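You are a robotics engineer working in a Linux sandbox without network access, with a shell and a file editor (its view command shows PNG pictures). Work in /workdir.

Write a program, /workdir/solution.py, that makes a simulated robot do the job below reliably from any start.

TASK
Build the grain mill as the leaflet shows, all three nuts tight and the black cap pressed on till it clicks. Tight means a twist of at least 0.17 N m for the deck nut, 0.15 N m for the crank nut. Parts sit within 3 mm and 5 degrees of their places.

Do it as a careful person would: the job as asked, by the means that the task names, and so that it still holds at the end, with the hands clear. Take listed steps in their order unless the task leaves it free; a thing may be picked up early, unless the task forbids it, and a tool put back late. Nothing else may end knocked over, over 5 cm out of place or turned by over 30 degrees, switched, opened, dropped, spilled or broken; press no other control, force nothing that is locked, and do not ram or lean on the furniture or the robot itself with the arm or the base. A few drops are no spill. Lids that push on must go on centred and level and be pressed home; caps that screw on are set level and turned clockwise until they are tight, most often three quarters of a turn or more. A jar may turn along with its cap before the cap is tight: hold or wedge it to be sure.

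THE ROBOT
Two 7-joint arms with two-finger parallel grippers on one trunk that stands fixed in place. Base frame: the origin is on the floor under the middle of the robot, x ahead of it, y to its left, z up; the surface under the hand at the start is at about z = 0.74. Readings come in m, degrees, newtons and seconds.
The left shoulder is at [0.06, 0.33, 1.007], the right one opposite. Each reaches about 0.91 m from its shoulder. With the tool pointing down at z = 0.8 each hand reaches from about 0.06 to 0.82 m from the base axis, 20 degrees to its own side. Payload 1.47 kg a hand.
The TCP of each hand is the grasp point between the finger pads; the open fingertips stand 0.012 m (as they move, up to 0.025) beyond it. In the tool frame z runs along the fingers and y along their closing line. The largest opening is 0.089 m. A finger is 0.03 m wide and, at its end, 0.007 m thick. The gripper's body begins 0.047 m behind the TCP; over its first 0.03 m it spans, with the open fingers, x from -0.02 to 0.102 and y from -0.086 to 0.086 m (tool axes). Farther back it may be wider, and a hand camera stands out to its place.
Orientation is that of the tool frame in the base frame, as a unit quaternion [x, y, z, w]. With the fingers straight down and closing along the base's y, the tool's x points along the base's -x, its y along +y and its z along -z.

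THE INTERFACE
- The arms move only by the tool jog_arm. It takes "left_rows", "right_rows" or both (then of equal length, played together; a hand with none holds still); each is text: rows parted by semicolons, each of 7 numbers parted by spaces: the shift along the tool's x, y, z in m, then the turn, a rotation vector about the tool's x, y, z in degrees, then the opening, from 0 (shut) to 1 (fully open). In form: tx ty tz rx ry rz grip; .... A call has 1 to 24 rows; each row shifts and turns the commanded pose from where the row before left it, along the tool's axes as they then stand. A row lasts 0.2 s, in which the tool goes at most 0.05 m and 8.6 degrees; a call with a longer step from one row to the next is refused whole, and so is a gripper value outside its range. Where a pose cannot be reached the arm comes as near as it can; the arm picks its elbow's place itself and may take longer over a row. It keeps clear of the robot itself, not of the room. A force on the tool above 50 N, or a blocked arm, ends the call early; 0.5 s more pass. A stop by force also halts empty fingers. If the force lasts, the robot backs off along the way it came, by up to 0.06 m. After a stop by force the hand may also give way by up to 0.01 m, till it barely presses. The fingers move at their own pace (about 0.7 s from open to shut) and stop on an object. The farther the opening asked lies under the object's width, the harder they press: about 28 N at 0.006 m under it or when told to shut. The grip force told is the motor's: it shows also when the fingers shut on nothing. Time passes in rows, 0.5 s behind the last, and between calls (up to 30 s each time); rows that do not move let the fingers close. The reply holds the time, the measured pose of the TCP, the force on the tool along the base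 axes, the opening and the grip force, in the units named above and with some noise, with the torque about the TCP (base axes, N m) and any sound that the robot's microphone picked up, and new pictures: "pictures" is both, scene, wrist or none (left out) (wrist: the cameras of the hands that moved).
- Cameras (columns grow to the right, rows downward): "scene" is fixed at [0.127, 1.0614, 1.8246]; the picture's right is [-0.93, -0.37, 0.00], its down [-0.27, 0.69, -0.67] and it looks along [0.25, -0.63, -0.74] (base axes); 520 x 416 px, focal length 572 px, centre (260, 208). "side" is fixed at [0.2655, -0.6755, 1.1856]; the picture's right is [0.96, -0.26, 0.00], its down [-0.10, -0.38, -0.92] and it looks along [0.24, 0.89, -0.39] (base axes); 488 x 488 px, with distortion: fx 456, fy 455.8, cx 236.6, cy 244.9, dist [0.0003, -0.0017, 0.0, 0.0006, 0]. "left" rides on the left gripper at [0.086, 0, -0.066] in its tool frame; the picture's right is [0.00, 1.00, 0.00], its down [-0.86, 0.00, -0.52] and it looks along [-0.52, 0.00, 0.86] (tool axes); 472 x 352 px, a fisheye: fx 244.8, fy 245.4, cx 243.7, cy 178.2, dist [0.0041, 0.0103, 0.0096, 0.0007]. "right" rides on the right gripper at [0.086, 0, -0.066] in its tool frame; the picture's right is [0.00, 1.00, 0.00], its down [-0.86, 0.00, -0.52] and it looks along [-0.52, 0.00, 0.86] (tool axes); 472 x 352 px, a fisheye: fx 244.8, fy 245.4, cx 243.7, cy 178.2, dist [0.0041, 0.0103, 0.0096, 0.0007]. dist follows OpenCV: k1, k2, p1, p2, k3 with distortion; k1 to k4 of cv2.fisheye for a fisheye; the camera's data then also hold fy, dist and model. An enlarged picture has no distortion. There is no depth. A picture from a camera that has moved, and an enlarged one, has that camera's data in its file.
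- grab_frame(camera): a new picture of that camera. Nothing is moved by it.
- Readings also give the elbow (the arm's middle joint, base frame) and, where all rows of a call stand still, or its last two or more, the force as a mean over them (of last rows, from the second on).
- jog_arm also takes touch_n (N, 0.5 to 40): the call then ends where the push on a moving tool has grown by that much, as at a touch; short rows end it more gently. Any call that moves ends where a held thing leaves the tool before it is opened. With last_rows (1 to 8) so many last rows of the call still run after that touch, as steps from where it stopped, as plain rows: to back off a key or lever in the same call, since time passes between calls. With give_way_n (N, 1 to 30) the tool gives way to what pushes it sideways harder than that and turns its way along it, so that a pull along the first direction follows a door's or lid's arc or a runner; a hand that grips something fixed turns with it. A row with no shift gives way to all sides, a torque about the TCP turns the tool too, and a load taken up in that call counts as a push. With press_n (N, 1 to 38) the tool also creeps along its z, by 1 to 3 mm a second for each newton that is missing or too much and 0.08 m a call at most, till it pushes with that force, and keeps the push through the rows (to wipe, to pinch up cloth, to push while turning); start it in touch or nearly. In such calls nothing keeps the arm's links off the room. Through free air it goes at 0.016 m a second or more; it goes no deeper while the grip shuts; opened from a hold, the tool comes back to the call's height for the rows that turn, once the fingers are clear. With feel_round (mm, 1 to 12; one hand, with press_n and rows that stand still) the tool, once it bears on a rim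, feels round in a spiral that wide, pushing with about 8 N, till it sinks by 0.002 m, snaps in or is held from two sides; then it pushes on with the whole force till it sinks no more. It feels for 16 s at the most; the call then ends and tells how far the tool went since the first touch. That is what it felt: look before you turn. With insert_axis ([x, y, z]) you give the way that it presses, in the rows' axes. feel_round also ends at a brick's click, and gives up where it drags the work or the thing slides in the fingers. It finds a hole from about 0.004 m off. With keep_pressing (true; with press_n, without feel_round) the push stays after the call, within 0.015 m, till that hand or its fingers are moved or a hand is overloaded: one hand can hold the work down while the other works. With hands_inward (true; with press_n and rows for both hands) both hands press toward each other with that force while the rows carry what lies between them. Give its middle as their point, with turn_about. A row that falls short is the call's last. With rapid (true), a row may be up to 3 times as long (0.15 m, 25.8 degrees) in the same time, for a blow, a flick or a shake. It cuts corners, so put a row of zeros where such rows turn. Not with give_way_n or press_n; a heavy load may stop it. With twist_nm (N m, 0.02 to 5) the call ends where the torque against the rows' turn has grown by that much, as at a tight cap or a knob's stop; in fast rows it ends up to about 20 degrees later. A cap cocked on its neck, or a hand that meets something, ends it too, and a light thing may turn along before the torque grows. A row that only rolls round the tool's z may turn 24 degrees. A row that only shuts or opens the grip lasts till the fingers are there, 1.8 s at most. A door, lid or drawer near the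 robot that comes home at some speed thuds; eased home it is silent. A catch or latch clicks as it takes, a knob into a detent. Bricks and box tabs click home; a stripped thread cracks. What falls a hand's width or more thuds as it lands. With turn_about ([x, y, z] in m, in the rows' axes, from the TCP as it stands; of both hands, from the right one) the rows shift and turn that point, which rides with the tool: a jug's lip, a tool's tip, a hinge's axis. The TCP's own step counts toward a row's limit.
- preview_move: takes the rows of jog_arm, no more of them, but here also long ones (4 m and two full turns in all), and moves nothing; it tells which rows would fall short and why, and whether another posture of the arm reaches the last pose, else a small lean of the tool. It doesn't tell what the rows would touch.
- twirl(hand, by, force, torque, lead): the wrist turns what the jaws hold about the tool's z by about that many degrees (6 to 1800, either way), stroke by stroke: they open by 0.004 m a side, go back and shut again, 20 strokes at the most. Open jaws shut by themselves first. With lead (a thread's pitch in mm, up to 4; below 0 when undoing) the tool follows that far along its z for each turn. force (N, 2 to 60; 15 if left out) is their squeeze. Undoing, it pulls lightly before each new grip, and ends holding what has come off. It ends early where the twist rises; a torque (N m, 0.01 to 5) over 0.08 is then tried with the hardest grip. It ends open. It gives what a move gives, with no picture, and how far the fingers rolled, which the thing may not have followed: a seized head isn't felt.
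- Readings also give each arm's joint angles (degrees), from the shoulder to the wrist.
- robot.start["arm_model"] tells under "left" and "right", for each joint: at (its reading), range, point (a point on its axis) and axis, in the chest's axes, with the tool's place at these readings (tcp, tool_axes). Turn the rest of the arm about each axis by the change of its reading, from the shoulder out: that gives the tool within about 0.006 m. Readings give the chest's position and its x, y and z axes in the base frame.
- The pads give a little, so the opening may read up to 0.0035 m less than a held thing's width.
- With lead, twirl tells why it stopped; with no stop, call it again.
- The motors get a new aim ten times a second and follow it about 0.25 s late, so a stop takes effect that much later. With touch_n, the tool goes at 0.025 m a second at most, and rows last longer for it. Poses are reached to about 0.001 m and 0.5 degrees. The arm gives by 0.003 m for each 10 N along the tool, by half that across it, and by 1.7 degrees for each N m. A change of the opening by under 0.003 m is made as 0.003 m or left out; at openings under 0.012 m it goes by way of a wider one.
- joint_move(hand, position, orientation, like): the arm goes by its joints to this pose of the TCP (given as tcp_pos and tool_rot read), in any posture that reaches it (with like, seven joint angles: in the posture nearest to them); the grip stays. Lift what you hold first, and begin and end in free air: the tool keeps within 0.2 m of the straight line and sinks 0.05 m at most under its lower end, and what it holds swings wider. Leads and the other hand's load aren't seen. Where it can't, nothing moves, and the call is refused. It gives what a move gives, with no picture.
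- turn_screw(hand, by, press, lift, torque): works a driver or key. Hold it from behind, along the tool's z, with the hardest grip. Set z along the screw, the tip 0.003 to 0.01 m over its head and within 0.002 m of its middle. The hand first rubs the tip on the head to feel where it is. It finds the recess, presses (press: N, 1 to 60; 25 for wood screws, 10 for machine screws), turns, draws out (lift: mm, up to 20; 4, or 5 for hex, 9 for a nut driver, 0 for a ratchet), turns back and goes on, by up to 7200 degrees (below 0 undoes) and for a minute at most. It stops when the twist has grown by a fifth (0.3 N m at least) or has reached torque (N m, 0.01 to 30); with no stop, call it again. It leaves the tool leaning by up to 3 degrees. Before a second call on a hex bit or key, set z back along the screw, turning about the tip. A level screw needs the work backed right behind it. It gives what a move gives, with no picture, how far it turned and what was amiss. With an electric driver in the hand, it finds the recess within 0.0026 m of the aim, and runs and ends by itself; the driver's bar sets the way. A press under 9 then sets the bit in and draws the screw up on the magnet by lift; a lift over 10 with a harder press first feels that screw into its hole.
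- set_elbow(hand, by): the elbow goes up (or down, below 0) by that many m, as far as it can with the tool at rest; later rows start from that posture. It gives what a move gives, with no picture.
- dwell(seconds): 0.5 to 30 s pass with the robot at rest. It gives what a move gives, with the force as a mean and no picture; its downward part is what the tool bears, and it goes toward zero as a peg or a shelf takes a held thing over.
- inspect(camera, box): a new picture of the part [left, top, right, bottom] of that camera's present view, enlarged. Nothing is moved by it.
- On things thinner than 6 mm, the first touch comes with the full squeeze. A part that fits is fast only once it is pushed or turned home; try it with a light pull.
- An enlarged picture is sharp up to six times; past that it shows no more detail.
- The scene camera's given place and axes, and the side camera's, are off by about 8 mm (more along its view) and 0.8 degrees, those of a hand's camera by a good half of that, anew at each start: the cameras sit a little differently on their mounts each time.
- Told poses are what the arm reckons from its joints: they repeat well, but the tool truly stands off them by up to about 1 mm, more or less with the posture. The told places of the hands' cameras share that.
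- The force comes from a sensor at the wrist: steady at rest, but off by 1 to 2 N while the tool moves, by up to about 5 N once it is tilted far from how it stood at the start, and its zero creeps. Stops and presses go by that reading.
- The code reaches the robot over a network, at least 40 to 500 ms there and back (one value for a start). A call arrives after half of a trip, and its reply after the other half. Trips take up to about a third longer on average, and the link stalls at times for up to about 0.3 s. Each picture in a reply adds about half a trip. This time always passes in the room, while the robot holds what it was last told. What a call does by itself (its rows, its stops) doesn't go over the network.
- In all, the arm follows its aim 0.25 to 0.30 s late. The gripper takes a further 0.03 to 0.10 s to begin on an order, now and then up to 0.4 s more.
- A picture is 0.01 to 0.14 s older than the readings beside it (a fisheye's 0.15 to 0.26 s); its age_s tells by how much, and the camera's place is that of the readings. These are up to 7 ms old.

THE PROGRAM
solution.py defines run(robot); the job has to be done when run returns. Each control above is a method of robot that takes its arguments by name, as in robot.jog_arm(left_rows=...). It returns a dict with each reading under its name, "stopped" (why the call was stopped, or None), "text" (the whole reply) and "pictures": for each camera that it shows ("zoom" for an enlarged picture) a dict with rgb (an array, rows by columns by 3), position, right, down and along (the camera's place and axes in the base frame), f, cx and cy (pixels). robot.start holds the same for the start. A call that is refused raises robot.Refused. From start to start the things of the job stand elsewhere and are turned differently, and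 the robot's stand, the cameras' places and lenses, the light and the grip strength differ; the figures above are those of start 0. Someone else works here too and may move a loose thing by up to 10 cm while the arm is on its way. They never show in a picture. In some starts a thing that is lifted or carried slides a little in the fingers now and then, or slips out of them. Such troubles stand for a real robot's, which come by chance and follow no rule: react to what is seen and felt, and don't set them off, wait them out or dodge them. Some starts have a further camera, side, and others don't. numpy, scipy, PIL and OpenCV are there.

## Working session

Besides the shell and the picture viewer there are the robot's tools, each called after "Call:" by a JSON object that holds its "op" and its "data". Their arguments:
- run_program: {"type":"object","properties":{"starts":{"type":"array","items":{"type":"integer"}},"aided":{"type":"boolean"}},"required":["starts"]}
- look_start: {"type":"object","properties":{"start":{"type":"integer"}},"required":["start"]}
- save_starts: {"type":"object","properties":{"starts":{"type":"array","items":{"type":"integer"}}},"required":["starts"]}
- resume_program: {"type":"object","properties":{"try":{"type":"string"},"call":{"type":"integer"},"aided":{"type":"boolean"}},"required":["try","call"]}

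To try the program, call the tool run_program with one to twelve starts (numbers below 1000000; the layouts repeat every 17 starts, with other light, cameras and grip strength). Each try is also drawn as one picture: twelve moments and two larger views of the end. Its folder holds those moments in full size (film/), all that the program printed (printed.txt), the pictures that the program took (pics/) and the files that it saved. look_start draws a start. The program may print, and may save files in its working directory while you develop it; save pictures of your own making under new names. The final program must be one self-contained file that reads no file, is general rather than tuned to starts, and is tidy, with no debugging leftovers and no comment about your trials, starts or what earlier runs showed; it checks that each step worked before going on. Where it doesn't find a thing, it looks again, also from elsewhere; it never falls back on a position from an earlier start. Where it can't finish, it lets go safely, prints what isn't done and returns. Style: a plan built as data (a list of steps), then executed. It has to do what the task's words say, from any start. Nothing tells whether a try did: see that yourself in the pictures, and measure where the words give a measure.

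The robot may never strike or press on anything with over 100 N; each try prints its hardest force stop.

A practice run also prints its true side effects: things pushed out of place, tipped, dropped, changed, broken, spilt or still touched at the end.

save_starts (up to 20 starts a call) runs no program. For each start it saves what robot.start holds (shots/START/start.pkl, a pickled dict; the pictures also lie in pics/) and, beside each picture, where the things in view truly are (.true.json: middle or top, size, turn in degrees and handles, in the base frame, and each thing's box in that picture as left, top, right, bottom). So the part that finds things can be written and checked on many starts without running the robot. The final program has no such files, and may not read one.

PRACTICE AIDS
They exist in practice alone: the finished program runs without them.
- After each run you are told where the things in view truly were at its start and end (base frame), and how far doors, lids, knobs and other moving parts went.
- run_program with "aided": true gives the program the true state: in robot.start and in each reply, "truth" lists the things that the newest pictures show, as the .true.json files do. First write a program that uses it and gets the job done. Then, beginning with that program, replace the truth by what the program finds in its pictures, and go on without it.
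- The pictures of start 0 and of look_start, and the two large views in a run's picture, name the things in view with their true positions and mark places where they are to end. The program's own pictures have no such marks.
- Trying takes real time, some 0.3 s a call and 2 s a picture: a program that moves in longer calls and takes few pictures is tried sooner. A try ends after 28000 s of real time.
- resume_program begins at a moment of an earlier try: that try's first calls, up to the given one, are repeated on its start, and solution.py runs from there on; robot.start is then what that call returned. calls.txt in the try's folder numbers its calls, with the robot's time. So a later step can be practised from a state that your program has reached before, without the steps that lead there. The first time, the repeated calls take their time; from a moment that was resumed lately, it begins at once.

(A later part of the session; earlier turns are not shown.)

```bash
cd /workdir && sed -n 1,330p src/h_work.py
```

```text
# ----------------------------------------------------------------------------
# Fetching a part and putting it in its place
# ----------------------------------------------------------------------------

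# How far each part of the mill may stand off where it was thought: shifts, then turns, about its origin.
PLAY = {
    'base': (1, 1, 0.4, 0.05, 0.05, 0.3),
    'deck': (1, 1, 0.4, 0.1, 0.1, 0.4),
    'spindle': (0.4, 0.4, 0.3, 2, 2, 6),
    'ring burr': (0.8, 0.8, 0.3, 0.5, 0.5, 0.01),
    'crank': (1.5, 1.5, 0.4, 1, 1, 6),
}
SOME_PLAY = (0.8, 0.8, 0.3, 0.5, 0.5, 1)

SEATED = 2.5
FINGER_ROOM = 30.0
SWINGS = (-4, 4, -8, 8)
TAB_EDGE = np.array([0, 7.8, 3.9])      # a lower edge of the bridge's tabs

# What is tried in turn on a part that stays on a rim: shifts along x and y, a share of its wiggle, and of its push.
SIDE_STEPS = [(0.38 * math.sqrt(k + 2) * math.cos(2.4 * k), 0.38 * math.sqrt(k + 2) * math.sin(2.4 * k),
               min(k / 6, 1) * math.sin(1.7 * k), 1 + k // 12) for k in range(36)]


@dataclass
class Choice:
    """Which hand takes a part, how, and which way round the part goes in."""
    arm: Arm
    grip: Grip
    hold: np.ndarray            # the tool's pose in the part's frame
    seat: int                   # which of the seats offered
    slide: float
    cost: float


class NotSeen(Trouble):
    def __init__(self, name):
        super().__init__(f'the {name} is not where it should be')
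        self.name = name


class Fitter(Bench):
    landmark = 'base'           # the part that shows best where the mill stands

    # Looking closely

    def look(self, arm, thing, priors, reach, guesses=(), heights=(0,)):
        """Fits the thing to a new picture, near its pose or one of the guesses. A second prior counts where it gives
        a clearly better fit. Returns None if the thing is not there."""
        points = apply(thing.pose, thing.shape.sparse)
        view = arm.picture(np.vstack([points + UP * min(heights), points + UP * max(heights)]))
        if thing is arm.held:
            bodies, axes, least = self.bodies(), arm.pose[:3, [0, 2]], 0.41
        else:
            bodies, axes, least = self.bodies(but=thing) + arm.load(view.tool), np.eye(3)[:, :2], 0.35
        fits = [find_near(thing.shape, [thing.pose, *guesses], view, prior, bodies, reach, axes, heights)
                for prior in priors]
        fit = max(fits, key=lambda fit: fit.support * (1 if fit is fits[0] else 0.9))
        return fit.pose if fit.support > least else None

    def locate(self, arm, thing, reach, any_heading=False):
        """Measures a loose thing anew. If it is gone, it counts as lost."""
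        period = 360 if 45 < tilt(thing.pose) < 135 else LOOKS[thing.kind][1]
        turns = range(6, 90, 6) if any_heading and period == 90 else (-3, 3, -8, 8) if period else ()
        spreads = [thing.spread, PROPPED] if thing.origin is not None and thing.shape.radius > LARGE else [thing.spread]
        pose = self.look(arm, thing, [belief(spread, levelled(thing.pose)) for spread in spreads], reach,
                         [turned(thing.pose, thing.middle, turn * UP) for turn in turns])
        if pose is None:
            self.lose(thing)
            self.phantoms.append(thing)
            raise Trouble(f'the {thing.kind} is no longer where it was')
        thing.pose = pose

    def measure_hold(self, arm, swings=()):
        """Measures how the held part sits in the hand. It may have slid down, or swung about the pads. Returns
        whether it was found."""
        arm.rest()
        part, pads = arm.held, apply(arm.pose, (0, 0, finger_reach(arm.width) - 6))
        part.pose = arm.pose @ arm.in_hand
        around = apply(part.pose, part.shape.sparse) - pads
        slides = -np.arange(0, np.clip(around[norm(around[:, :2]) < 25, 2].max(initial=0) + 10, 6, 45), 1.5)
        pose = self.look(arm, part, [belief((1.0, 0.5, 1.0, 1, 2, 1), arm.pose, pads - part.pose[:3, 3])], 1.8,
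                         [turned(part.pose, pads, swing * arm.pose[:3, 1]) for swing in swings], slides)
        if pose is not None:
            part.pose, arm.in_hand = pose, inverse(arm.pose) @ pose
        return pose is not None

    def confirm_hold(self, arm):
        if not self.measure_hold(arm) and not self.measure_hold(arm, SWINGS):
            raise Trouble(f'the {arm.held.kind} is not in the hand as it should be')

    def measure_part(self, arm, name, heights=(0,)):
        """Measures a part of the mill; the landmark takes all the others along."""
        part, guesses = self.mill[name], []
        if name == 'spindle':
            guesses = [part.pose @ spin(z=turn) for turn in (-6, 6, -12, 12)]
        if name == 'crank':                 # it droops when it is let go
            guesses = [turned(part.pose, part.pose[:3, 3], turn * UP) @ spin(y=droop)
                       for turn in range(-12, 13, 4) for droop in ((0,) if 'crank nut' in self.mill else (0, 6))]
        reach = 4 if len(heights) == 1 else 2.5
        pose = self.look(arm, part, [belief(PLAY.get(name, SOME_PLAY))], reach, guesses, heights)
        if pose is None:
            raise NotSeen(name)
        if name == self.landmark:
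            self.shift_mill(name, pose)
        part.pose = pose

    def viewpoints(self, arm, near, names):
        """Yields poses, well apart, from which the camera sees the landmark and these parts; near ones first."""
        things, bodies = [self.mill[name] for name in (self.landmark, *names)], self.bodies()
        points = [apply(thing.pose, thing.shape.sparse[::len(thing.shape.sparse) // 100 + 1]) for thing in things]
        tools = [moved(near, apply(spin(z=bearing_of(near)), offset))
                 for offset in itertools.product((0, -40, -80, -120), (0, -70, 70), (0, 40, 80))]
        tools += [arm.pose_to_see(things[-1].middle, arm.azimuth(things[-1].pose) + turn, 20, 240, 15)
                  for turn in (-70, 0, 70)]
        tools = [tool for tool in tools
                 if np.isfinite(arm.strain(tool)) and self.gap(arm, tool, arm.widest, 6) >= 3] or [near]

        def seen(tool, some):
            eye = (tool @ arm.mount)[:3, 3]
            return np.sum(arm.would_see(tool, some) & ~hidden(some, eye, bodies) & (norm(some - eye) < 400))

        counts = np.array([[seen(tool, some) for some in points] for tool in tools])
        away = np.array([norm(change_between(near, tool) * (1, 1, 1, 8, 8, 8)) for tool in tools])
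        worth = np.minimum(counts / (counts.max(0) + 1), 0.6).sum(1) - np.minimum(away / 500, 0.5)
        while True:
            best = tools[np.argmax(worth)]
            yield best
            worth -= [norm(tool[:3, 3] - best[:3, 3]) < 60 for tool in tools]

    def view_mill(self, arm, near, *names, heights=(0,)):
        """Goes to where the landmark and these parts show, and measures them; from elsewhere if one is not seen."""
        for spare, tool in zip((2, 1, 0), self.viewpoints(arm, arm.within_reach(near), names)):
            self.travel(arm, tool, arm.widest)
            self.shift_mill('base', standing(self.mill['base'].pose))
            try:
                for name in dict.fromkeys((self.landmark, *names)):
                    self.measure_part(arm, name, heights if name in names else (0,))
                return
            except NotSeen as not_seen:
                if not spare:
                    raise
                if not_seen.name == 'base':
                    self.find_base(arm)

    def find_base(self, arm):
        """Seeks the base from high above, in case it was moved."""
        view = self.overview(arm, self.mill['base'].middle[:2])
        seen = [sighting for sighting in sightings('base', view, paint_masks(view)) if sighting.score > 0.3]
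        if seen:
            pose = standing(max(seen, key=lambda sighting: sighting.score).pose)
            turn = heading(self.mill['base'].pose) - heading(pose)
            self.shift_mill('base', pose @ spin(z=turn - wrap(turn, 90)))

    def shift_mill(self, name, pose):
        change = pose @ inverse(self.mill[name].pose)
        for part in self.mill.values():
            part.pose = squared(change @ part.pose)

    # Choosing a way

    def seat(self, step, turn):
        return self.mill[step.guide].pose @ frame(step.place, (0, 0, turn))

    def clear_height(self, shape, pose, others, gap=5.0):
        """How far above this pose the shape is clear of the others, from there on up."""
        return next((height + 2 for height in range(150, -1, -2)
                     if clearance((shape, raised(pose, height)), others, gap + 1) < gap), 0)

    def can_take(self, thing, grip, hold):
        others, pose = self.obstacles(but=thing) + [TABLE_BODY], above_table(*thing.body)
        opening = min(grip.width + grip.spare, FULL_OPENING)
        return all(clearance(body, others, 5) > (0.3 if height == 0 else 3)
                   and clearance(body, [(thing.shape, pose)], 3) > 0.5
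                   for height in (0, 10, 25, 50, 80) for body in hand_bodies(raised(pose @ hold, height), opening))

    def lowest_release(self, thing, tool, grip, hover):
        """How far above this pose the hand has to stop, to come down and open without touching the mill."""
        others = self.obstacles(but=thing) + [TABLE_BODY]

        def free(height):
            return all(clearance(body, others, 3) > 0.8 for opening in (grip.width, min(grip.width + 6, FULL_OPENING))
                       for body in hand_bodies(raised(tool, height), opening))

        blocked = next((height for height in range(5 * (hover // 5 + 3), -1, -5) if not free(height)), None)
        return 0 if blocked is None else next((blocked + up for up in range(1, 6) if free(blocked + up)), np.inf)

    def choose(self, thing, seats, slide=0.0):
        """The hand and grip that suit both where the part lies and one of the seats, or None."""
        seats = np.array(seats)
        hover = self.clear_height(thing.shape, seats[0], self.mill_bodies())
        options = []
        for arm, grip in itertools.product(self.arms, thing.grips):
            for lean in grip.leans:
                holds = np.array([grip.tool(bearing, lean) for bearing in grip.bearings])
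                takes, puts = thing.pose @ holds, seats[:, None] @ holds
                costs = np.maximum(arm.strain(takes), arm.strain(raised(takes, 40))) + grip.cost + lean / 60 \
                    + np.maximum(arm.strain(puts), arm.strain(raised(puts, hover))) \
                    + np.maximum(-arm.outward * thing.pose[1, 3] - 50, 0) / 200 \
                    + (np.abs(arm.posture(takes)[1][6]) + np.abs(arm.posture(puts)[1][6])) / 600
                costs[np.minimum(self.forearm_gap(arm, takes), self.forearm_gap(arm, puts)) < 0] = np.inf
                for bad in thing.bad_holds:
                    same_line = np.abs(holds[:, :3, 1] @ bad[:3, 1]) > 0.9
                    costs += 2 * (same_line & (norm(holds[:, :3, 3] - bad[:3, 3]) < 25))
                options += [(costs[t, b], arm, grip, holds[b], t) for t, b in np.argwhere(np.isfinite(costs))]
        best, known = None, {}
        for cost, arm, grip, hold, t in sorted(options, key=lambda option: option[0]):
            if best and cost >= best.cost:
                break
            take, put = ('take', *np.round(hold, 2).flat), ('put', *np.round(seats[t] @ hold, 2).flat)
            if take not in known:
                known[take] = self.can_take(thing, grip, hold)
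            if known[take] and put not in known:
                known[put] = self.lowest_release(thing, seats[t] @ hold, grip, hover)
            if known[take] and known[put] <= slide and not (best and best.cost <= cost + known[put] / 25):
                best = Choice(arm, grip, hold, t, known[put], cost + known[put] / 25)
        return best

    def turns(self, step):
        return step.turns

    def seats(self, step):
        return [self.seat(step, turn) for turn in step.turns]

    def ahead(self, step):
        """The bench as it will be when this step is due."""
        later = copy.copy(self)
        later.loose, later.mill = list(self.loose), dict(self.mill)
        for earlier in itertools.takewhile(lambda earlier: earlier.name != step.name, STEPS):
            if earlier.name not in later.mill:
                later.loose = [thing for thing in later.loose if thing not in later.stock(earlier.kind)[:1]]
                later.mill[earlier.name] = Thing(earlier.kind, later.seat(earlier, later.turns(earlier)[0]))
        return later

    # Fetching

    def fetch(self, thing, seats, slide=0.0):
        """Takes the thing up in a way that suits one of the seats. Returns the choice."""
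        def chosen():
            choice = self.choose(thing, seats, slide)
            if not choice:
                raise Trouble(f'no hand can take the {thing.kind} as it stands')
            return choice

        choice = chosen()
        arm = choice.arm
        take = thing.pose @ choice.hold
        tips = apply(take, [(s * PAD_HALF_WIDTH, 0, finger_reach(choice.grip.width)) for s in (-1, 1)])
        rise = max(apply(thing.pose, thing.shape.corners)[:, 2].max() - tips[:, 2].min(), 0) + 8
        lookouts = [arm.within_reach(raised(take, rise + up) @ shift(z=-back))
                    for up, back in ((15, 50), (40, 20), (65, 0), (90, 0), (120, 0))]
        self.take_turn(arm)
        self.head_for(arm, max(lookouts, key=lambda tool: self.gap(arm, tool, FULL_OPENING, 6)), FULL_OPENING)
        self.locate(arm, thing, 8, any_heading=True)
        if thing.kind in ('spindle', 'cone burr'):
            choice = chosen()
        self.grasp(thing, choice, rise)
        return choice

    def bare_spots(self, thing):
        """Yields spots of the table that have room for the thing, the handiest first."""
        angles = 2 * np.pi * samples(16)
        ring = max(thing.shape.radius + 12, 45) * np.stack([np.cos(angles), np.sin(angles), 0 * angles], 1)
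        for middle in (0, 250, -250):
            view = self.overview(self.nearer_arm((470, middle)), (470, middle))
            bare = masks_without(view, [thing.body])['table']
            for spot in sorted(itertools.product(range(340, 641, 25), range(middle - 150, middle + 151, 25)),
                               key=lambda spot: math.hypot(spot[0] - 460, spot[1] / 2)):
                outline = view.project(ring + (*spot, TABLE))
                if view.shows(outline).all() and bare[patch_of(view, outline) > 0].mean() > 0.98:
                    yield spot

    def can_move(self, thing):
        return bool(self.choose(thing, [thing.pose], 150))

    def carry(self, thing, seats):
        """Takes the thing to one of these poses on the table, if a hand can. Returns whether it did."""
        seats = [seat for seat in seats if clearance((thing.shape, seat), self.obstacles(but=thing)) > 8]
        drop = thing.righting.drop if thing.fallen else 0

        def cost(pose):
            thing.pose = pose
            choice = seats and self.choose(thing, seats, drop)
            return choice.cost if choice else np.inf

        if cost(min(thing.alike, key=cost)) == np.inf:
            return False
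        choice = self.fetch(thing, seats, drop)
        self.set_down(choice.arm, raised(seats[choice.seat], choice.slide))
        thing.pose, thing.spread = seats[choice.seat], STANDING
        return True

    def stand_up(self, thing, places, handy):
        """Stands the fallen thing up on one of these places where it is handy, or else lays it there so that it can
        be. Returns whether it did either."""
        way = thing.righting
        lying, let_go, upright = way.lying(thing.shape), way.let_go(thing.shape), resting(thing.shape, 0, way.side)
        goals = [place @ let_go for place in places if handy(place @ upright)]
        if self.carry(thing, goals):
            thing.pose = thing.pose @ inverse(let_go) @ upright
            if tilt(let_go) > 45:
                self.lose(thing)
            return True
        return self.carry(thing, [place @ lying for place in places
                                  if goals and self.choose(Thing(thing.kind, place @ lying), goals, way.drop)])

    def relay(self, step, thing, away_from=()):
        """Moves the thing to a bare spot from which a hand can take it to its place when its step is due. One that
        has fallen is stood up, but for the spindle, which cannot stand."""
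        later = self.ahead(step)
        rest = thing.righting.lying(thing.shape) if thing.fallen else frame()
        spots = (spot for spot in self.bare_spots(thing)
                 if all(norm(spot - other.middle[:2]) > thing.shape.radius + other.shape.radius + 2 * FINGER_ROOM
                        for other in away_from))

        def handy(pose):
            return later.choose(Thing(thing.kind, pose), later.seats(step), step.slide)

        for spot in itertools.islice(spots, 30):
            places = [frame((*spot, TABLE), (0, 0, turn)) for turn in range(0, 360, 45)]
            if thing.fallen and thing.kind != 'spindle':
                done = self.stand_up(thing, places, handy)
            else:
                done = self.carry(thing, [place @ rest for place in places if handy(place @ rest)])
            if done:
                return
        raise Trouble(f'no hand can take the {thing.kind} to its place')
```

```bash
cd /workdir && sed -n 331,600p src/h_work.py
```

```text
    def make_room(self, thing):
        """Moves the nearest part that may keep the fingers from the thing."""
        due = {step.kind: step for step in reversed(STEPS) if step.name not in self.mill and step.kind not in HOLDERS}
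        gaps = {other: clearance(thing.body, [other.body], FINGER_ROOM)
                for other in self.loose if other is not thing and other.kind in due}
        for other in sorted(gaps, key=gaps.get):
            if gaps[other] < FINGER_ROOM and self.can_move(other):
                return self.relay(due[other.kind], other, [thing])
        self.lose(thing)
        raise Trouble(f'no hand can get at the {thing.kind}')

    def tip_back(self, hopper):
        """Pushes on the top of the fallen hopper's rim with the shut fingers, till it drops back onto its foot."""
        lying, push = hopper.pose @ inverse(resting(hopper.shape, HOPPER_TIPPED)), Grip(0, 66, at=(32, 0), broad=True)
        starts = [lying @ push.tool(bearing, lean) for lean in (0, 15, 30) for bearing in CROSSWISE + ENDWISE]
        way, nearer = -67 * lying[:3, 0], self.nearer_arm(hopper.middle)
        for start, arm in itertools.product(starts, (nearer, self.other(nearer))):
            tools = [raised(start, 30), start, moved(start, way / 2), moved(start, way)]
            if arm.strain(tools).max() < 2 and all(clearance(body, self.obstacles(but=hopper)) > 5
                                                   for tool in tools for body in hand_bodies(tool, 0)):
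                self.head_for(arm, tools[0], 0)
                arm.move(*tools[1:], step=6, touch_n=6)
                arm.move(raised(arm.aim, 40))
                return self.lose(hopper)
        raise Trouble('no hand can tip the hopper back')

    def supply(self, step):
        """A part that a hand can take to the step's place. One is sought, stood up and moved till that is so."""
        for _ in range(8):
            if not self.stock(step.kind):
                self.search(step.kind)
            things = self.stock(step.kind)
            for thing in things:
                if (step.kind == 'spindle' or not thing.fallen) and self.choose(thing, self.seats(step), step.slide):
                    return thing
            if step.kind == 'hopper' and 45 < tilt(things[0].pose) < 135:
                self.tip_back(things[0])
            elif self.can_move(things[0]):
                self.relay(step, things[0])
            else:
                self.make_room(things[0])
        raise Trouble(f'the {step.kind} cannot be brought within reach')

    def bring_forward(self):
        """Moves the parts that the growing mill would shut in."""
        while self.lost:
            self.search(next(iter(self.lost)))
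        for step in STEPS:
            later = self.ahead(step)
            for thing in later.stock(step.kind)[:1]:
                if not later.can_move(thing) and self.can_move(thing):
                    self.relay(step, thing)

    def set_down(self, arm, seat):
        """Puts the held thing on the table, or back into its rack or stand."""
        thing = arm.held

        def above():
            return raised(seat, self.clear_height(thing.shape, seat, self.bodies()) + 15) @ inverse(arm.in_hand)

        self.travel(arm, arm.within_reach(above()))
        self.measure_hold(arm, SWINGS)
        arm.settle(above())
        if thing.kind in HOLDERS and tilt(seat) < 45:
            self.work_in(arm, seat, 0)
        else:
            arm.move(raised(seat, -6) @ inverse(arm.in_hand), step=3, touch_n=6)
        thing.pose = seat
        self.release(arm)
        if 20 < tilt(seat) and tilt(arm.pose) < 135:     # room for it to topple
            arm.jaws(arm.opening + 14)
        self.loose.append(thing)
        self.back_off(arm)

    def grasp(self, thing, choice, rise):
        arm, grip = choice.arm, choice.grip
        thing.bad_holds.append(choice.hold)         # till it has worked
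        self.take_turn(arm)
        self.travel(arm, raised(thing.pose @ choice.hold, rise), min(grip.width + grip.spare, FULL_OPENING))
        self.locate(arm, thing, 4)
        take = thing.pose @ choice.hold
        arm.settle(raised(take, rise))
        blocked = arm.move(raised(arm.aim, -rise), step=10, touch_n=5) and arm.pose[2, 3] > take[2, 3] + 2
        if not blocked:
            arm.jaws(max(grip.width - 10, 0))
        if blocked or abs(arm.width + 1.5 - grip.width) > 4:
            raise Trouble(f'the fingers {"met something on their way to" if blocked else "missed"} the {thing.kind}')
        self.loose.remove(thing)
        thing.bad_holds.pop()
        thing.origin = thing.pose
        arm.held, arm.in_hand, arm.held_width = thing, inverse(arm.pose) @ thing.pose, arm.width
        lift = max(self.clear_height(thing.shape, thing.pose, self.bodies()) + 15, 30)
        arm.move(raised(arm.aim, 30), step=8)
        if lift > 30:
            self.travel(arm, arm.within_reach(raised(take, lift)))
        self.confirm_hold(arm)

    # Placing

    def stages(self, step, choice):
        """The seats that the part is to be in line with on its way down, each with the height where that ends."""
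        seat, end = self.seats(step)[choice.seat], choice.slide + step.short
        if not step.through:
            return [(seat, end)]
        name, height = step.through
        return [(seat, height), (frame((*self.mill[name].pose[:2, 3], seat[2, 3]), (0, 0, heading(seat))), end)]

    def line_up(self, step, choice):
        """Brings the held part straight above its place, and down to just over its guide."""
        arm = choice.arm

        def above(gap, extra):
            seat = self.seats(step)[choice.seat]
            height = self.clear_height(arm.held.shape, seat, self.mill_bodies(), gap)
            return seat @ shift(z=height + extra) @ inverse(arm.in_hand)

        self.view_mill(arm, above(5, 15), step.guide, *step.through[:1])
        self.travel(arm, arm.within_reach(above(5, 10)))
        self.confirm_hold(arm)
        if not arm.move(above(5, 0), above(1.3, 3), step=8, touch_n=5):
            arm.settle(above(1.3, 3))

    def offset_from(self, arm, seat):
        """Where the held part is, in the frame of its place."""
        return (inverse(seat) @ arm.pose @ arm.in_hand)[:3, 3]

    def lower(self, arm, seat, height, push, first=()):
        """Lowers the held part along the seat's axis to this height, or till it touches. Returns whether it did."""
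        start = first[-1] if first else arm.aim
        way = height - (inverse(seat) @ (start if first else arm.pose) @ arm.in_hand)[2, 3]
        return arm.move(*first, moved(start, seat[:3, 2] * way), step=min(0.6 * push, 3), touch_n=push) is not None

    def hook_in(self, arm, seat, mouth, push):
        """Rolls the bridge so that an edge of each tab dips into its notch, takes that to the side and levels it."""
        def tool(along, aside, height, roll):
            rolled = turned(frame(), TAB_EDGE, (-roll, 0, 0))
            return seat @ moved(rolled, (along, aside, mouth + height)) @ inverse(arm.in_hand)

        for along in (0, 0.8, -0.8, 1.6, -1.6):
            arm.move(raised(arm.aim, 3), tool(along, -1.5, 9, 10), step=6)
            arm.move(tool(along, -1.5, -2.2, 10), step=1.8, touch_n=push)
            along, _, height = self.offset_from(arm, seat)
            if height < mouth + 2.5:
                way = (1.5, -1.8, 10), (1.5, -1.8, 0), (1.5, -4, 0), (0.3, -7, 0)
                arm.move(*(tool(along, *pose) for pose in way), step=1.5, touch_n=25)
                return
            self.measure_hold(arm, SWINGS)

    def work_in(self, arm, seat, height, push=Step.push, wiggle=Step.wiggle):
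        """Lowers the held part to this height. At each stop the hand first gives way to the guide. Where the part
        stays on a rim, the hand looks whether it has slid, and tries again a little to each side in turn.
        Returns whether it went in."""
        rim, last, centre, tries, first, harder = np.inf, np.inf, seat, None, (), 1
        for _ in range(3 * len(SIDE_STEPS)):
            touched = self.lower(arm, seat, height or -6, harder * push, first)
            before, last, first = last, self.offset_from(arm, seat)[2], ()
            if last < height + SEATED:
                return True
            if touched and last < before - 1:
                continue
            if abs(last - rim) > 2.5:
                tries = None
            if tries is None or len(tries) % 6 == 0:
                self.measure_hold(arm, SWINGS)
                x, y, rim = self.offset_from(arm, seat)
                if rim < height + SEATED:
                    return True
                if tries is None:
                    centre, tries = seat @ shift(x / 2, y / 2), list(SIDE_STEPS)
            if not tries:
                break
            x, y, turn, harder = tries.pop(0)
            aside = centre @ frame((x, y, rim + 2.5), (0, 0, turn * wiggle)) @ inverse(arm.in_hand)
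            first = moved(arm.aim, 2.5 * seat[:3, 2]), aside, aside
        return False

    def insert(self, step, choice):
        arm = choice.arm
        self.line_up(step, choice)
        for count, (seat, height) in enumerate(self.stages(step, choice)):
            if count:
                arm.settle(seat @ shift(z=self.offset_from(arm, seat)[2]) @ inverse(arm.in_hand))
            if step.hook:
                self.hook_in(arm, seat, step.hook, step.push)
            if not self.work_in(arm, seat, height, step.push, step.wiggle):
                raise Trouble(f'the {step.name} does not go in')
        if step.nudge:
            arm.move(moved(arm.aim, step.nudge * self.mill[step.guide].pose[:3, 0]), step=1, touch_n=4)

    def release(self, arm):
        arm.held = arm.dropped = None
        arm.jaws(arm.held_width + 7)

    def back_off(self, arm):
        """Takes the hand, with what it holds, clear of all else: upward, or backward if it points sideways."""
        beside_mill = clearance(hand_bodies(arm.pose, arm.opening)[0], self.mill_bodies()) < 10
        way = -arm.pose[:3, 2] if beside_mill and tilt(arm.pose) < 124 else UP
        length = next((s for s in range(10, 200, 5) if self.gap(arm, moved(arm.aim, s * way), arm.opening) > 8), 100)
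        arm.move(arm.within_reach(moved(arm.aim, length * way)), step=15)

    def check(self, step, short):
        """Looks whether the part sits in its place, or so far above it. One that is gone or stuck is fetched anew."""
        part, level = self.mill[step.name], self.seat(step, 0)[2, 3]
        arm = min(self.arms, key=lambda arm: norm(arm.pose[:3, 3] - part.middle))
        part.pose = raised(part.pose, level - part.pose[2, 3])
        self.take_turn(arm)
        try:
            self.view_mill(arm, raised(arm.pose, 20), step.name, heights=np.arange(0, step.slide + 12, 2.0))
        except NotSeen as not_seen:
            if not_seen.name == step.name:
                self.lose(self.mill.pop(step.name))
            raise
        if part.pose[2, 3] - self.seat(step, 0)[2, 3] > short + SEATED:
            if not step.finish:
                self.loose.append(self.mill.pop(step.name))
            raise Trouble(f'the {step.name} is not all the way down')

    def place(self, step):
        """Fetches the step's part and puts it in its place."""
        step = replace(step, turns=self.turns(step))
        thing = self.supply(step)
        choice = self.fetch(thing, self.seats(step), step.slide)
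        arm = choice.arm
        try:
            self.insert(step, choice)
        except Dropped:
            if norm(self.offset_from(arm, self.seat(step, 0))[:2]) > 4:
                raise
        self.release(arm)
        thing.pose, self.mill[step.name] = self.seats(step)[0], thing
        self.back_off(arm)

    def fit(self, step):
        """Does a step of the leaflet, or what is left of it."""
        if step.name not in self.mill:
            self.place(step)
        self.check(step, step.short)
        if step.finish:
            getattr(self, step.finish)(step)
            self.check(step, 0 if step.twist else step.short)       # a click tells more than a picture
        if step.name == 'deck':
            self.landmark = step.name

    # After a trouble

    def write_off(self, arm):
        """Notes that the part has fallen. It is sought where it came from first, if the hand is still there."""
        thing = arm.dropped
        thing.pose = arm.pose @ arm.in_hand
        if norm((thing.pose - thing.origin)[:2, 3]) < 10:
            thing.pose = thing.origin
            self.loose.append(thing)
        else:
            self.lose(thing)
        self.release(arm)

    def clear_hands(self):
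        """Leaves both hands empty, open and clear of everything."""
        for arm in self.arms:
            arm.aim = arm.pose
            if arm.dropped:
                self.write_off(arm)
            elif arm.held:
                self.back_off(arm)
                self.set_down(arm, arm.held.origin)
            elif arm.opening < max(arm.width - 2, 15):
                arm.jaws(arm.width + 8)
            if self.gap(arm, arm.pose, arm.opening, 12) < 8:
                self.back_off(arm)
```

```bash
cd /workdir && cat src/b_parts.py; cat dev.py
```

```text
# ----------------------------------------------------------------------------
# The kit and the gripper, in millimetres. A part's origin is in its underside.
# ----------------------------------------------------------------------------

def base_shape():
    """Plate, grooved posts and studs; the drawer's side is -y."""
    z = (17, 93)
    solids = [Box(74.7, 74.7, (0, 17))]
    for s in (-1, 1):
        inner, groove, outer = (38.1 * s, 43.6 * s), (43.6 * s, 52.5 * s), (52.5 * s, 58 * s)
        solids += [Box(inner, (-58, -38.1), z), Box(groove, (-58, -43.6), z), Box(outer, (-58, -38.1), z),
                   Box(inner, (38.1, 43.6), z), Box(outer, (38.1, 43.6), z),
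                   Box((43.6 * s, 58 * s), (43.6, 52.5), z), Box((38.1 * s, 58 * s), (52.5, 58), z),
                   *lathe((93, 3), (116, 3), (117, 2), x=48 * s, y=48 * s)]
    return Shape(solids, pitch=2.0)


def panel_boxes(notched, y=0.0, z=0.0):
    faces = (y - 3.9, y + 3.9)
    if not notched:
        return [Box(42.8, faces, (z, z + 73.8))]
    return [Box(8.55, faces, (z, z + 38.4))] + [Box((8.55 * s, 42.8 * s), faces, (z, z + 73.8)) for s in (-1, 1)]


def bridge_shape():
    solids = [Cone(0, 19.9, 11)]
    for s in (-1, 1):
        solids += [Box((8.5 * s, 43.3 * s), 10.55, (0, 11.5)), Box((43.3 * s, 51.7 * s), 7.55, (3.9, 11.5))]
    return Shape(solids, [Cone(2, 29, 4.3), Cone(18.9, 19.9, 4.3, 5.3)], pitch=1.2)


def hopper_shape():
    return Shape(lathe((0, 20), (7.2, 20), (36.2, 47), (44, 47)),
                 lathe((0, 17.2), (7.2, 17.2), (36.2, 43.5), (44, 43.5))
                 + [Cone(-20, 70, 17.1), Cone(22, 70, 30), Cone(31, 70, 38.2), Cone(36.3, 70, 43.4)],
                 [Cone(36, 44, 13.5)] + [Box((12 * s, 45 * s), 4, (39, 44)) for s in (-1, 1)], bore(36, 44, 9.35, 1.0))


def nut_shape(height, radius):
    knurl = Cone(1.2, height - 1.2, radius + 0.3)
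    return Shape([Cone(0, height, radius), knurl], bore(0, height, 3.4, 0.65), pitch=0.7)


SHAPES = {
    'base': base_shape(),
    'plain panel': Shape(panel_boxes(False)),
    'notched panel': Shape(panel_boxes(True)),
    'drawer': Shape([Box(36.5, (-41, -33.3), (0, 71.8)), Box(36, (-33.3, 56.7), (0, 29.4)),
                     Box(5, (-56.3, -41), (19, 29))],
                    [Box(31.2, (-33.3, 52), (3.7, 29.4)), Box(31.2, (-33.3, 52), (3.7, 40))]),
    'bridge': bridge_shape(),
    'spindle': Shape([Cone(0, 18, 4), Cone(18, 21, 8), Box(3.88, 3.88, (21, 109.5)),
                      *lathe((109.5, 2.9), (121, 2.9), (122, 2))], pitch=1.0),
    'gap ring': Shape([Cone(0, 7, 10.5)], bore(0, 7, 6.08, 0.7), pitch=0.7),
    'cone burr': Shape([Cone(0, 21, 17.5, 11.05)], square_hole(0, 21, 4.45), pitch=0.7),
    'deck': Shape([Box(60.1, 60.1, (0, 12))],
                  bore(0, 12, 24.4) + bore(0, 12, 3.55, x=48, y=48) + bore(0, 12, 3.55, x=-48, y=-48)),
    'ring burr': Shape(lathe((0, 22.6), (1.3, 23.9), (18, 23.9), (18, 29), (27, 29)),
                       lathe((-9, 18.8), (0, 18.8), (12, 16.8), (18, 16.8), (18, 21), (26, 21), (27, 22), (36, 22))
                       + [Cone(-20, 50, 16.7), Cone(18.1, 50, 20.9)],
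                       pitch=1.0),
    'deck nut': nut_shape(12, 10.95),
    'hopper': hopper_shape(),
    'sleeve': Shape([Cone(0, 50, 8.95)], bore(0, 50, 6.03, 0.7), pitch=0.8),
    'crank': Shape([Cone(0, 12, 11.2), Box((9, 66), 5.85, (1.8, 9.8)), Cone(0, 12, 8.9, x=72.3),
                    *lathe((12, 3.47), (51.3, 3.47), (52, 2.8), x=72.3)], square_hole(0, 12, 4.45), pitch=1.0),
    'crank nut': nut_shape(11, 12.45),
    'crank grip': Shape(lathe((0, 9), (8, 12.5), (22, 12.5), (30, 9)), bore(0, 30, 3.8, 0.8), pitch=0.8),
    'cap': Shape(lathe((0, 8), (11, 8), (14, 5)), lathe((-9, 3.6), (11, 3.6)) + lathe((0, 4.6), (1, 3.6)), pitch=0.6),
    'rack': Shape([Box(34.8, (y0, y1), (0, 19.2)) for y0, y1 in ((-52, -40.5), (-31.5, -4.5), (4.5, 31.5), (40.5, 52))]
                  + [Box(34.8, 52, (0, 6))]),
    'stand': Shape([Cone(0, 20, 24)], [Cone(5, 29, 4.4)], pitch=1.0),
}

# The slots of the rack that hold a panel; the plain one stands in the middle.
RACK_LOADS = {'full rack': (-36, 0, 36), 'rack with two': (-36, 36), 'rack with one': (36,)}
SHAPES.update({name: Shape(SHAPES['rack'].solids + [box for y in slots for box in panel_boxes(y != 0, y, 6)], pitch=2.5)
               for name, slots in RACK_LOADS.items()})

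FULL_OPENING = 89.0
PAD_HALF_WIDTH = 16.0


def finger_reach(opening):
    """How far the fingertips stand beyond the TCP: they swing on 55 mm links."""
    return math.sqrt(55 ** 2 - (35.5 - (FULL_OPENING - opening) / 2) ** 2) - 29.7


@functools.lru_cache(maxsize=None)
def finger_shape(opening):
    tip, face = finger_reach(opening), opening / 2
    solids = [Box(26, 51, (-80, -46))]
    for s in (-1, 1):
        def across(y0, y1):
            return (face + y0) * s, (face + y1) * s
        solids += [Box(PAD_HALF_WIDTH, across(0, 6.8), (tip - 41.5, tip)),
                   Box(9.5, across(6.8, 12.3), (tip - 41.5, tip - 7.5)),
                   Box(14, across(2.5, 19), (tip - 62, tip - 41.5)),
                   Box(11, across(19, 33), (tip - 72, tip - 47)),
                   Box(8, (45 * s, (62 + 0.3 * opening) * s), (tip - 100, tip - 57)),
                   Box(15, (12 * s, (face + 14) * s), (-52, tip - 56))]
    return Shape(solids, pitch=3.0)


HAND_BODY = Shape([Box(32, 49, (-115, -80)), Box(39, 44, (-160, -115)), Box(50, 50, (-270, -160)),
                   Box((-57, -32), 17, (-124, -81)), Box((74, 110), 14, (-94, -58)),
                   Box((55, 84), 7, (-113, -82)), Box((32, 55), 7, (-132, -102))], pitch=4.0)


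def hand_bodies(tool, opening):
    return [(finger_shape(round(opening)), tool), (HAND_BODY, tool)]


# development aids (not in the final program)
import builtins, pickle, time, os, base64, zlib, traceback
LOG = open('log.txt', 'w')
def fmt(x):
    if isinstance(x, np.ndarray) and x.shape == (4, 4): return '<%.1f %.1f %.1f|%s>' % (*x[:3, 3], ' '.join('%.1f' % v for v in (heading(x), tilt(x))))
    if isinstance(x, np.ndarray): return '[' + ' '.join('%.1f' % v for v in x.ravel()) + ']'
    return '%.2f' % x if isinstance(x, float) else str(x)
def log(*a): builtins.print(*map(fmt, a), file=LOG, flush=True)
class Counted:
    def __init__(self, robot, n=0): self._r, self.n, self.start, self.Refused = robot, n, robot.start, robot.Refused
    def __getattr__(self, name):
        def call(**k):
            r = getattr(self._r, name)(**k); self.n += 1; self.last = r
            odd = [l[:200] for l in r['text'].split('\n') if l.strip() and not l.startswith(('left_', 'right_', 'clock', 'chest', 'truth', 'left joints', 'right joints')) and 'joints allow a turn' not in l and 'so far' not in l and 'as much as was asked' not in l and name != 'inspect']
            if odd: log('   #%d' % self.n, name, *odd)
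            return r
        return call
def wrapm(cls, name, before=None, after=None):
    f = getattr(cls, name, None)
    if f is None: return
    def g(self, *a, **k):
        c = before(self, *a, **k) if before else None
        r = f(self, *a, **k)
        if after: after(self, r, c, *a, **k)
        return r
    setattr(cls, name, g)
LASTFIT, LOOKED, PICS = [None, None], [], [0]
_find_near = find_near
def find_near(shape, poses, view, prior, bodies, *a):
    f = _find_near(shape, poses, view, prior, bodies, *a); LASTFIT[:] = (shape, f, view, bodies, poses[0]), LASTFIT[0]; return f
def overlay(tag):
    shape, f, view, bodies, _ = LASTFIT[0]
    im = np.clip(255 * (view.rgb[:, :, ::-1] / 255.) ** 0.7, 0, 255).astype(np.uint8).copy()
    pts, _, _ = visible_edges(shape, f.pose, view, bodies, 500)
    for p in view.project(apply(f.pose, pts)): cv2.circle(im, tuple(np.round(p * 4).astype(int)), 3, (0, 255, 255), -1, cv2.LINE_AA, 2)
    im = im[::-1, ::-1].copy(); cv2.putText(im, tag, (3, 14), 0, .5, (0, 0, 255), 1)
    cv2.imwrite('o%s.jpg' % tag.replace(' ', '_'), im)
KIND = {id(s): k for k, s in SHAPES.items()}
def _look(self, r, c, arm, thing, *a, **k):
    if r is not None and r is not LASTFIT[0][1].pose: LASTFIT[0] = LASTFIT[1]
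    _, f, view, bodies, pose = LASTFIT[0]; overlay('%04d %s' % (arm.robot.n, thing.kind))
    LOOKED.append(dict(n=arm.robot.n, kind=thing.kind, held=thing is arm.held, pose=pose, fit=f.pose, bodies=[(KIND[id(s)], p) for s, p in bodies]))
    pickle.dump(LOOKED, open('looks.pkl', 'wb'))
    log('  #%d look' % arm.robot.n, arm.side[0], thing.kind + ('*' if thing is arm.held else ''), 'sup %.2f len %d' % (f.support, f.length), 'd', change_between(pose, f.pose))
wrapm(Fitter, 'look', after=_look)
VIEWS = {}
def _picture(self, view, c, *a, **k):
    VIEWS[self.robot.n] = dict(tool=view.tool, mount=self.mount, opening=view.opening, f=view.focal, cx=view.centre[0] + .5, cy=view.centre[1] + .5, k=len(VIEWS))
    pickle.dump(VIEWS, open('views.pkl', 'wb'))
wrapm(Arm, 'picture', after=_picture)
def _overview(self, view, c, arm, *a, **k):
    if self.loose: cv2.imwrite('o%04d_overview.jpg' % arm.robot.n, view.rgb[::-1, ::-1, ::-1])
wrapm(Bench, 'overview', after=_overview)
wrapm(Fitter, 'write_off', lambda s, arm: log('DROP', arm.dropped.kind, '#%d' % arm.robot.n, 'at', arm.pose @ arm.in_hand, 'origin', arm.dropped.origin, 'w', arm.width))
wrapm(Fitter, 'set_down', lambda s, arm, seat: log('SETDOWN', arm.held.kind, seat))
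wrapm(Fitter, 'check', after=lambda s, r, c, step, short: log('  CHECKED', step.name, (inverse(s.seat(step, 0)) @ s.mill[step.name].pose)))
wrapm(Fitter, 'hook_in', after=lambda s, r, c, arm, seat, *a: log('  #%d HOOKED' % arm.robot.n, s.offset_from(arm, seat), 'F', arm.force, r))
_print = builtins.print
def print(*a): _print(*a); log('TROUBLE', *a)
wrapm(Fitter, 'choose', lambda *a: time.process_time(), lambda s, r, c, thing, seats, *a: None)
wrapm(Fitter, 'grasp', lambda s, thing, r, rise: log('  choose', r.arm.side, 'w', r.grip.width, 'lean %.0f' % (180 - tilt(r.hold)), 'bearing %.0f' % bearing_of(thing.pose @ r.hold), 'slide', r.slide, 'at', thing.pose))
wrapm(Bench, 'search', lambda s, kind: log('SEARCH', kind), lambda s, r, c, kind: log('FOUND', *[t.pose for t in s.stock(kind)]))
wrapm(Fitter, 'make_room', lambda s, t: log('MAKEROOM', t.kind))
wrapm(Fitter, 'tip_back', lambda s, h: log('TIPBACK', h.pose))
wrapm(Fitter, 'relay', lambda s, step, thing, *a: log('RELAY', thing.kind, thing.pose))
wrapm(Fitter, 'lower', after=lambda s, r, c, arm, seat, h, *a, **k: log('  #%d lower' % arm.robot.n, 'to', float(h), 'at', s.offset_from(arm, seat), 'F', arm.force, bool(r)))
wrapm(Arm, 'jaws', after=lambda s, r, c, o: log('  #%d jaws %.1f -> %.1f' % (s.robot.n, o, s.width), 'F', s.force, 'joints', np.array(s.joints).round().astype(int).tolist(), s.posture(s.pose)[1].round().astype(int).tolist()))
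wrapm(Arm, 'rest', lambda s: s.pose, lambda s, r, c: norm(c[:3, 3] - s.pose[:3, 3]) > 0.3 and log('  #%d crept' % s.robot.n, s.pose[:3, 3] - c[:3, 3]))
wrapm(Arm, 'settle', lambda s, t: (s.robot.n, s.pose), lambda s, r, c, t: log('  #%d settle' % s.robot.n, 'n', s.robot.n - c[0], 'was', change_between(t, c[1]), 'is', change_between(t, s.pose)))
wrapm(Arm, 'follow', after=lambda s, r, c, poses, *a, **k: 'twist_nm' in k and log('  #%d stroke' % s.robot.n, len(poses), 'b %.0f' % bearing_of(s.pose), 'F', s.force, 'T', s.torque * 100, 'w', s.width, 'j7', s.joints[6]))
def dump(bench, k):
    d = dict(n=bench.arms[0].robot.n, k=k, loose=[(t.kind, t.pose, t.spread) for t in bench.loose], mill={n: (t.kind, t.pose) for n, t in bench.mill.items()},
             walls=[(s.low, s.high, p) for s, p in bench.walls],
             arms=[{a: ({**b, 'rgb': None} if a == 'lens' else b) for a, b in vars(arm).items() if a not in ('robot', 'reply')} for arm in bench.arms])
    pickle.dump(d, open('state_%d.pkl' % k, 'wb'))
def restore(robot, blob):
    d = pickle.loads(zlib.decompress(base64.b64decode(blob))); robot.n = d['n']
    b = Builder.__new__(Builder); b.arms = []
    for v in d['arms']:
        a = Arm.__new__(Arm); vars(a).update(v); a.robot = robot; a.at_rest = False; a.clicked = False; a.held_width = a.dropped = None; b.arms.append(a)
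    b.loose = [Thing(*t) for t in d['loose']]; b.mill = {n: Thing(*t) for n, t in d['mill'].items()}; b.lost = {}; b.phantoms = []; b.landmark = 'deck' if 'deck' in b.mill else 'base'
    b.walls = [(Shape([Box(*zip(lo, hi))], pitch=12), p) for lo, hi, p in d['walls']]
    return b, d['k']
def run(robot):
    robot = Counted(robot)
    if STATE: bench, first = restore(robot, STATE); first += 2
    else: bench, first = Builder(robot), 0
    try:
        for k, task in list(enumerate(PLAN))[first:LAST + 2]:
            if k > 1: dump(bench, k - 2)
            log('STEP', k - 2, task.name.replace('fit the ', '')[:15], '#%d' % robot.n, 'cpu %.0f' % time.process_time())
            if 'before' in globals(): before(bench, task)
            assert carry_out(bench, task), 'gave up'
            if k == 0: log('survey', len(bench.loose))
        dump(bench, LAST); log('END', '#%d' % robot.n)
        if 'extra' in globals(): extra(bench, robot)
    except Exception as e:
        log(traceback.format_exc()[-900:]); print('FAILED', repr(e)[:150])
    if LAST > 19: log('DONE', carry_out(bench, WITHDRAW), '#%d' % robot.n)
```

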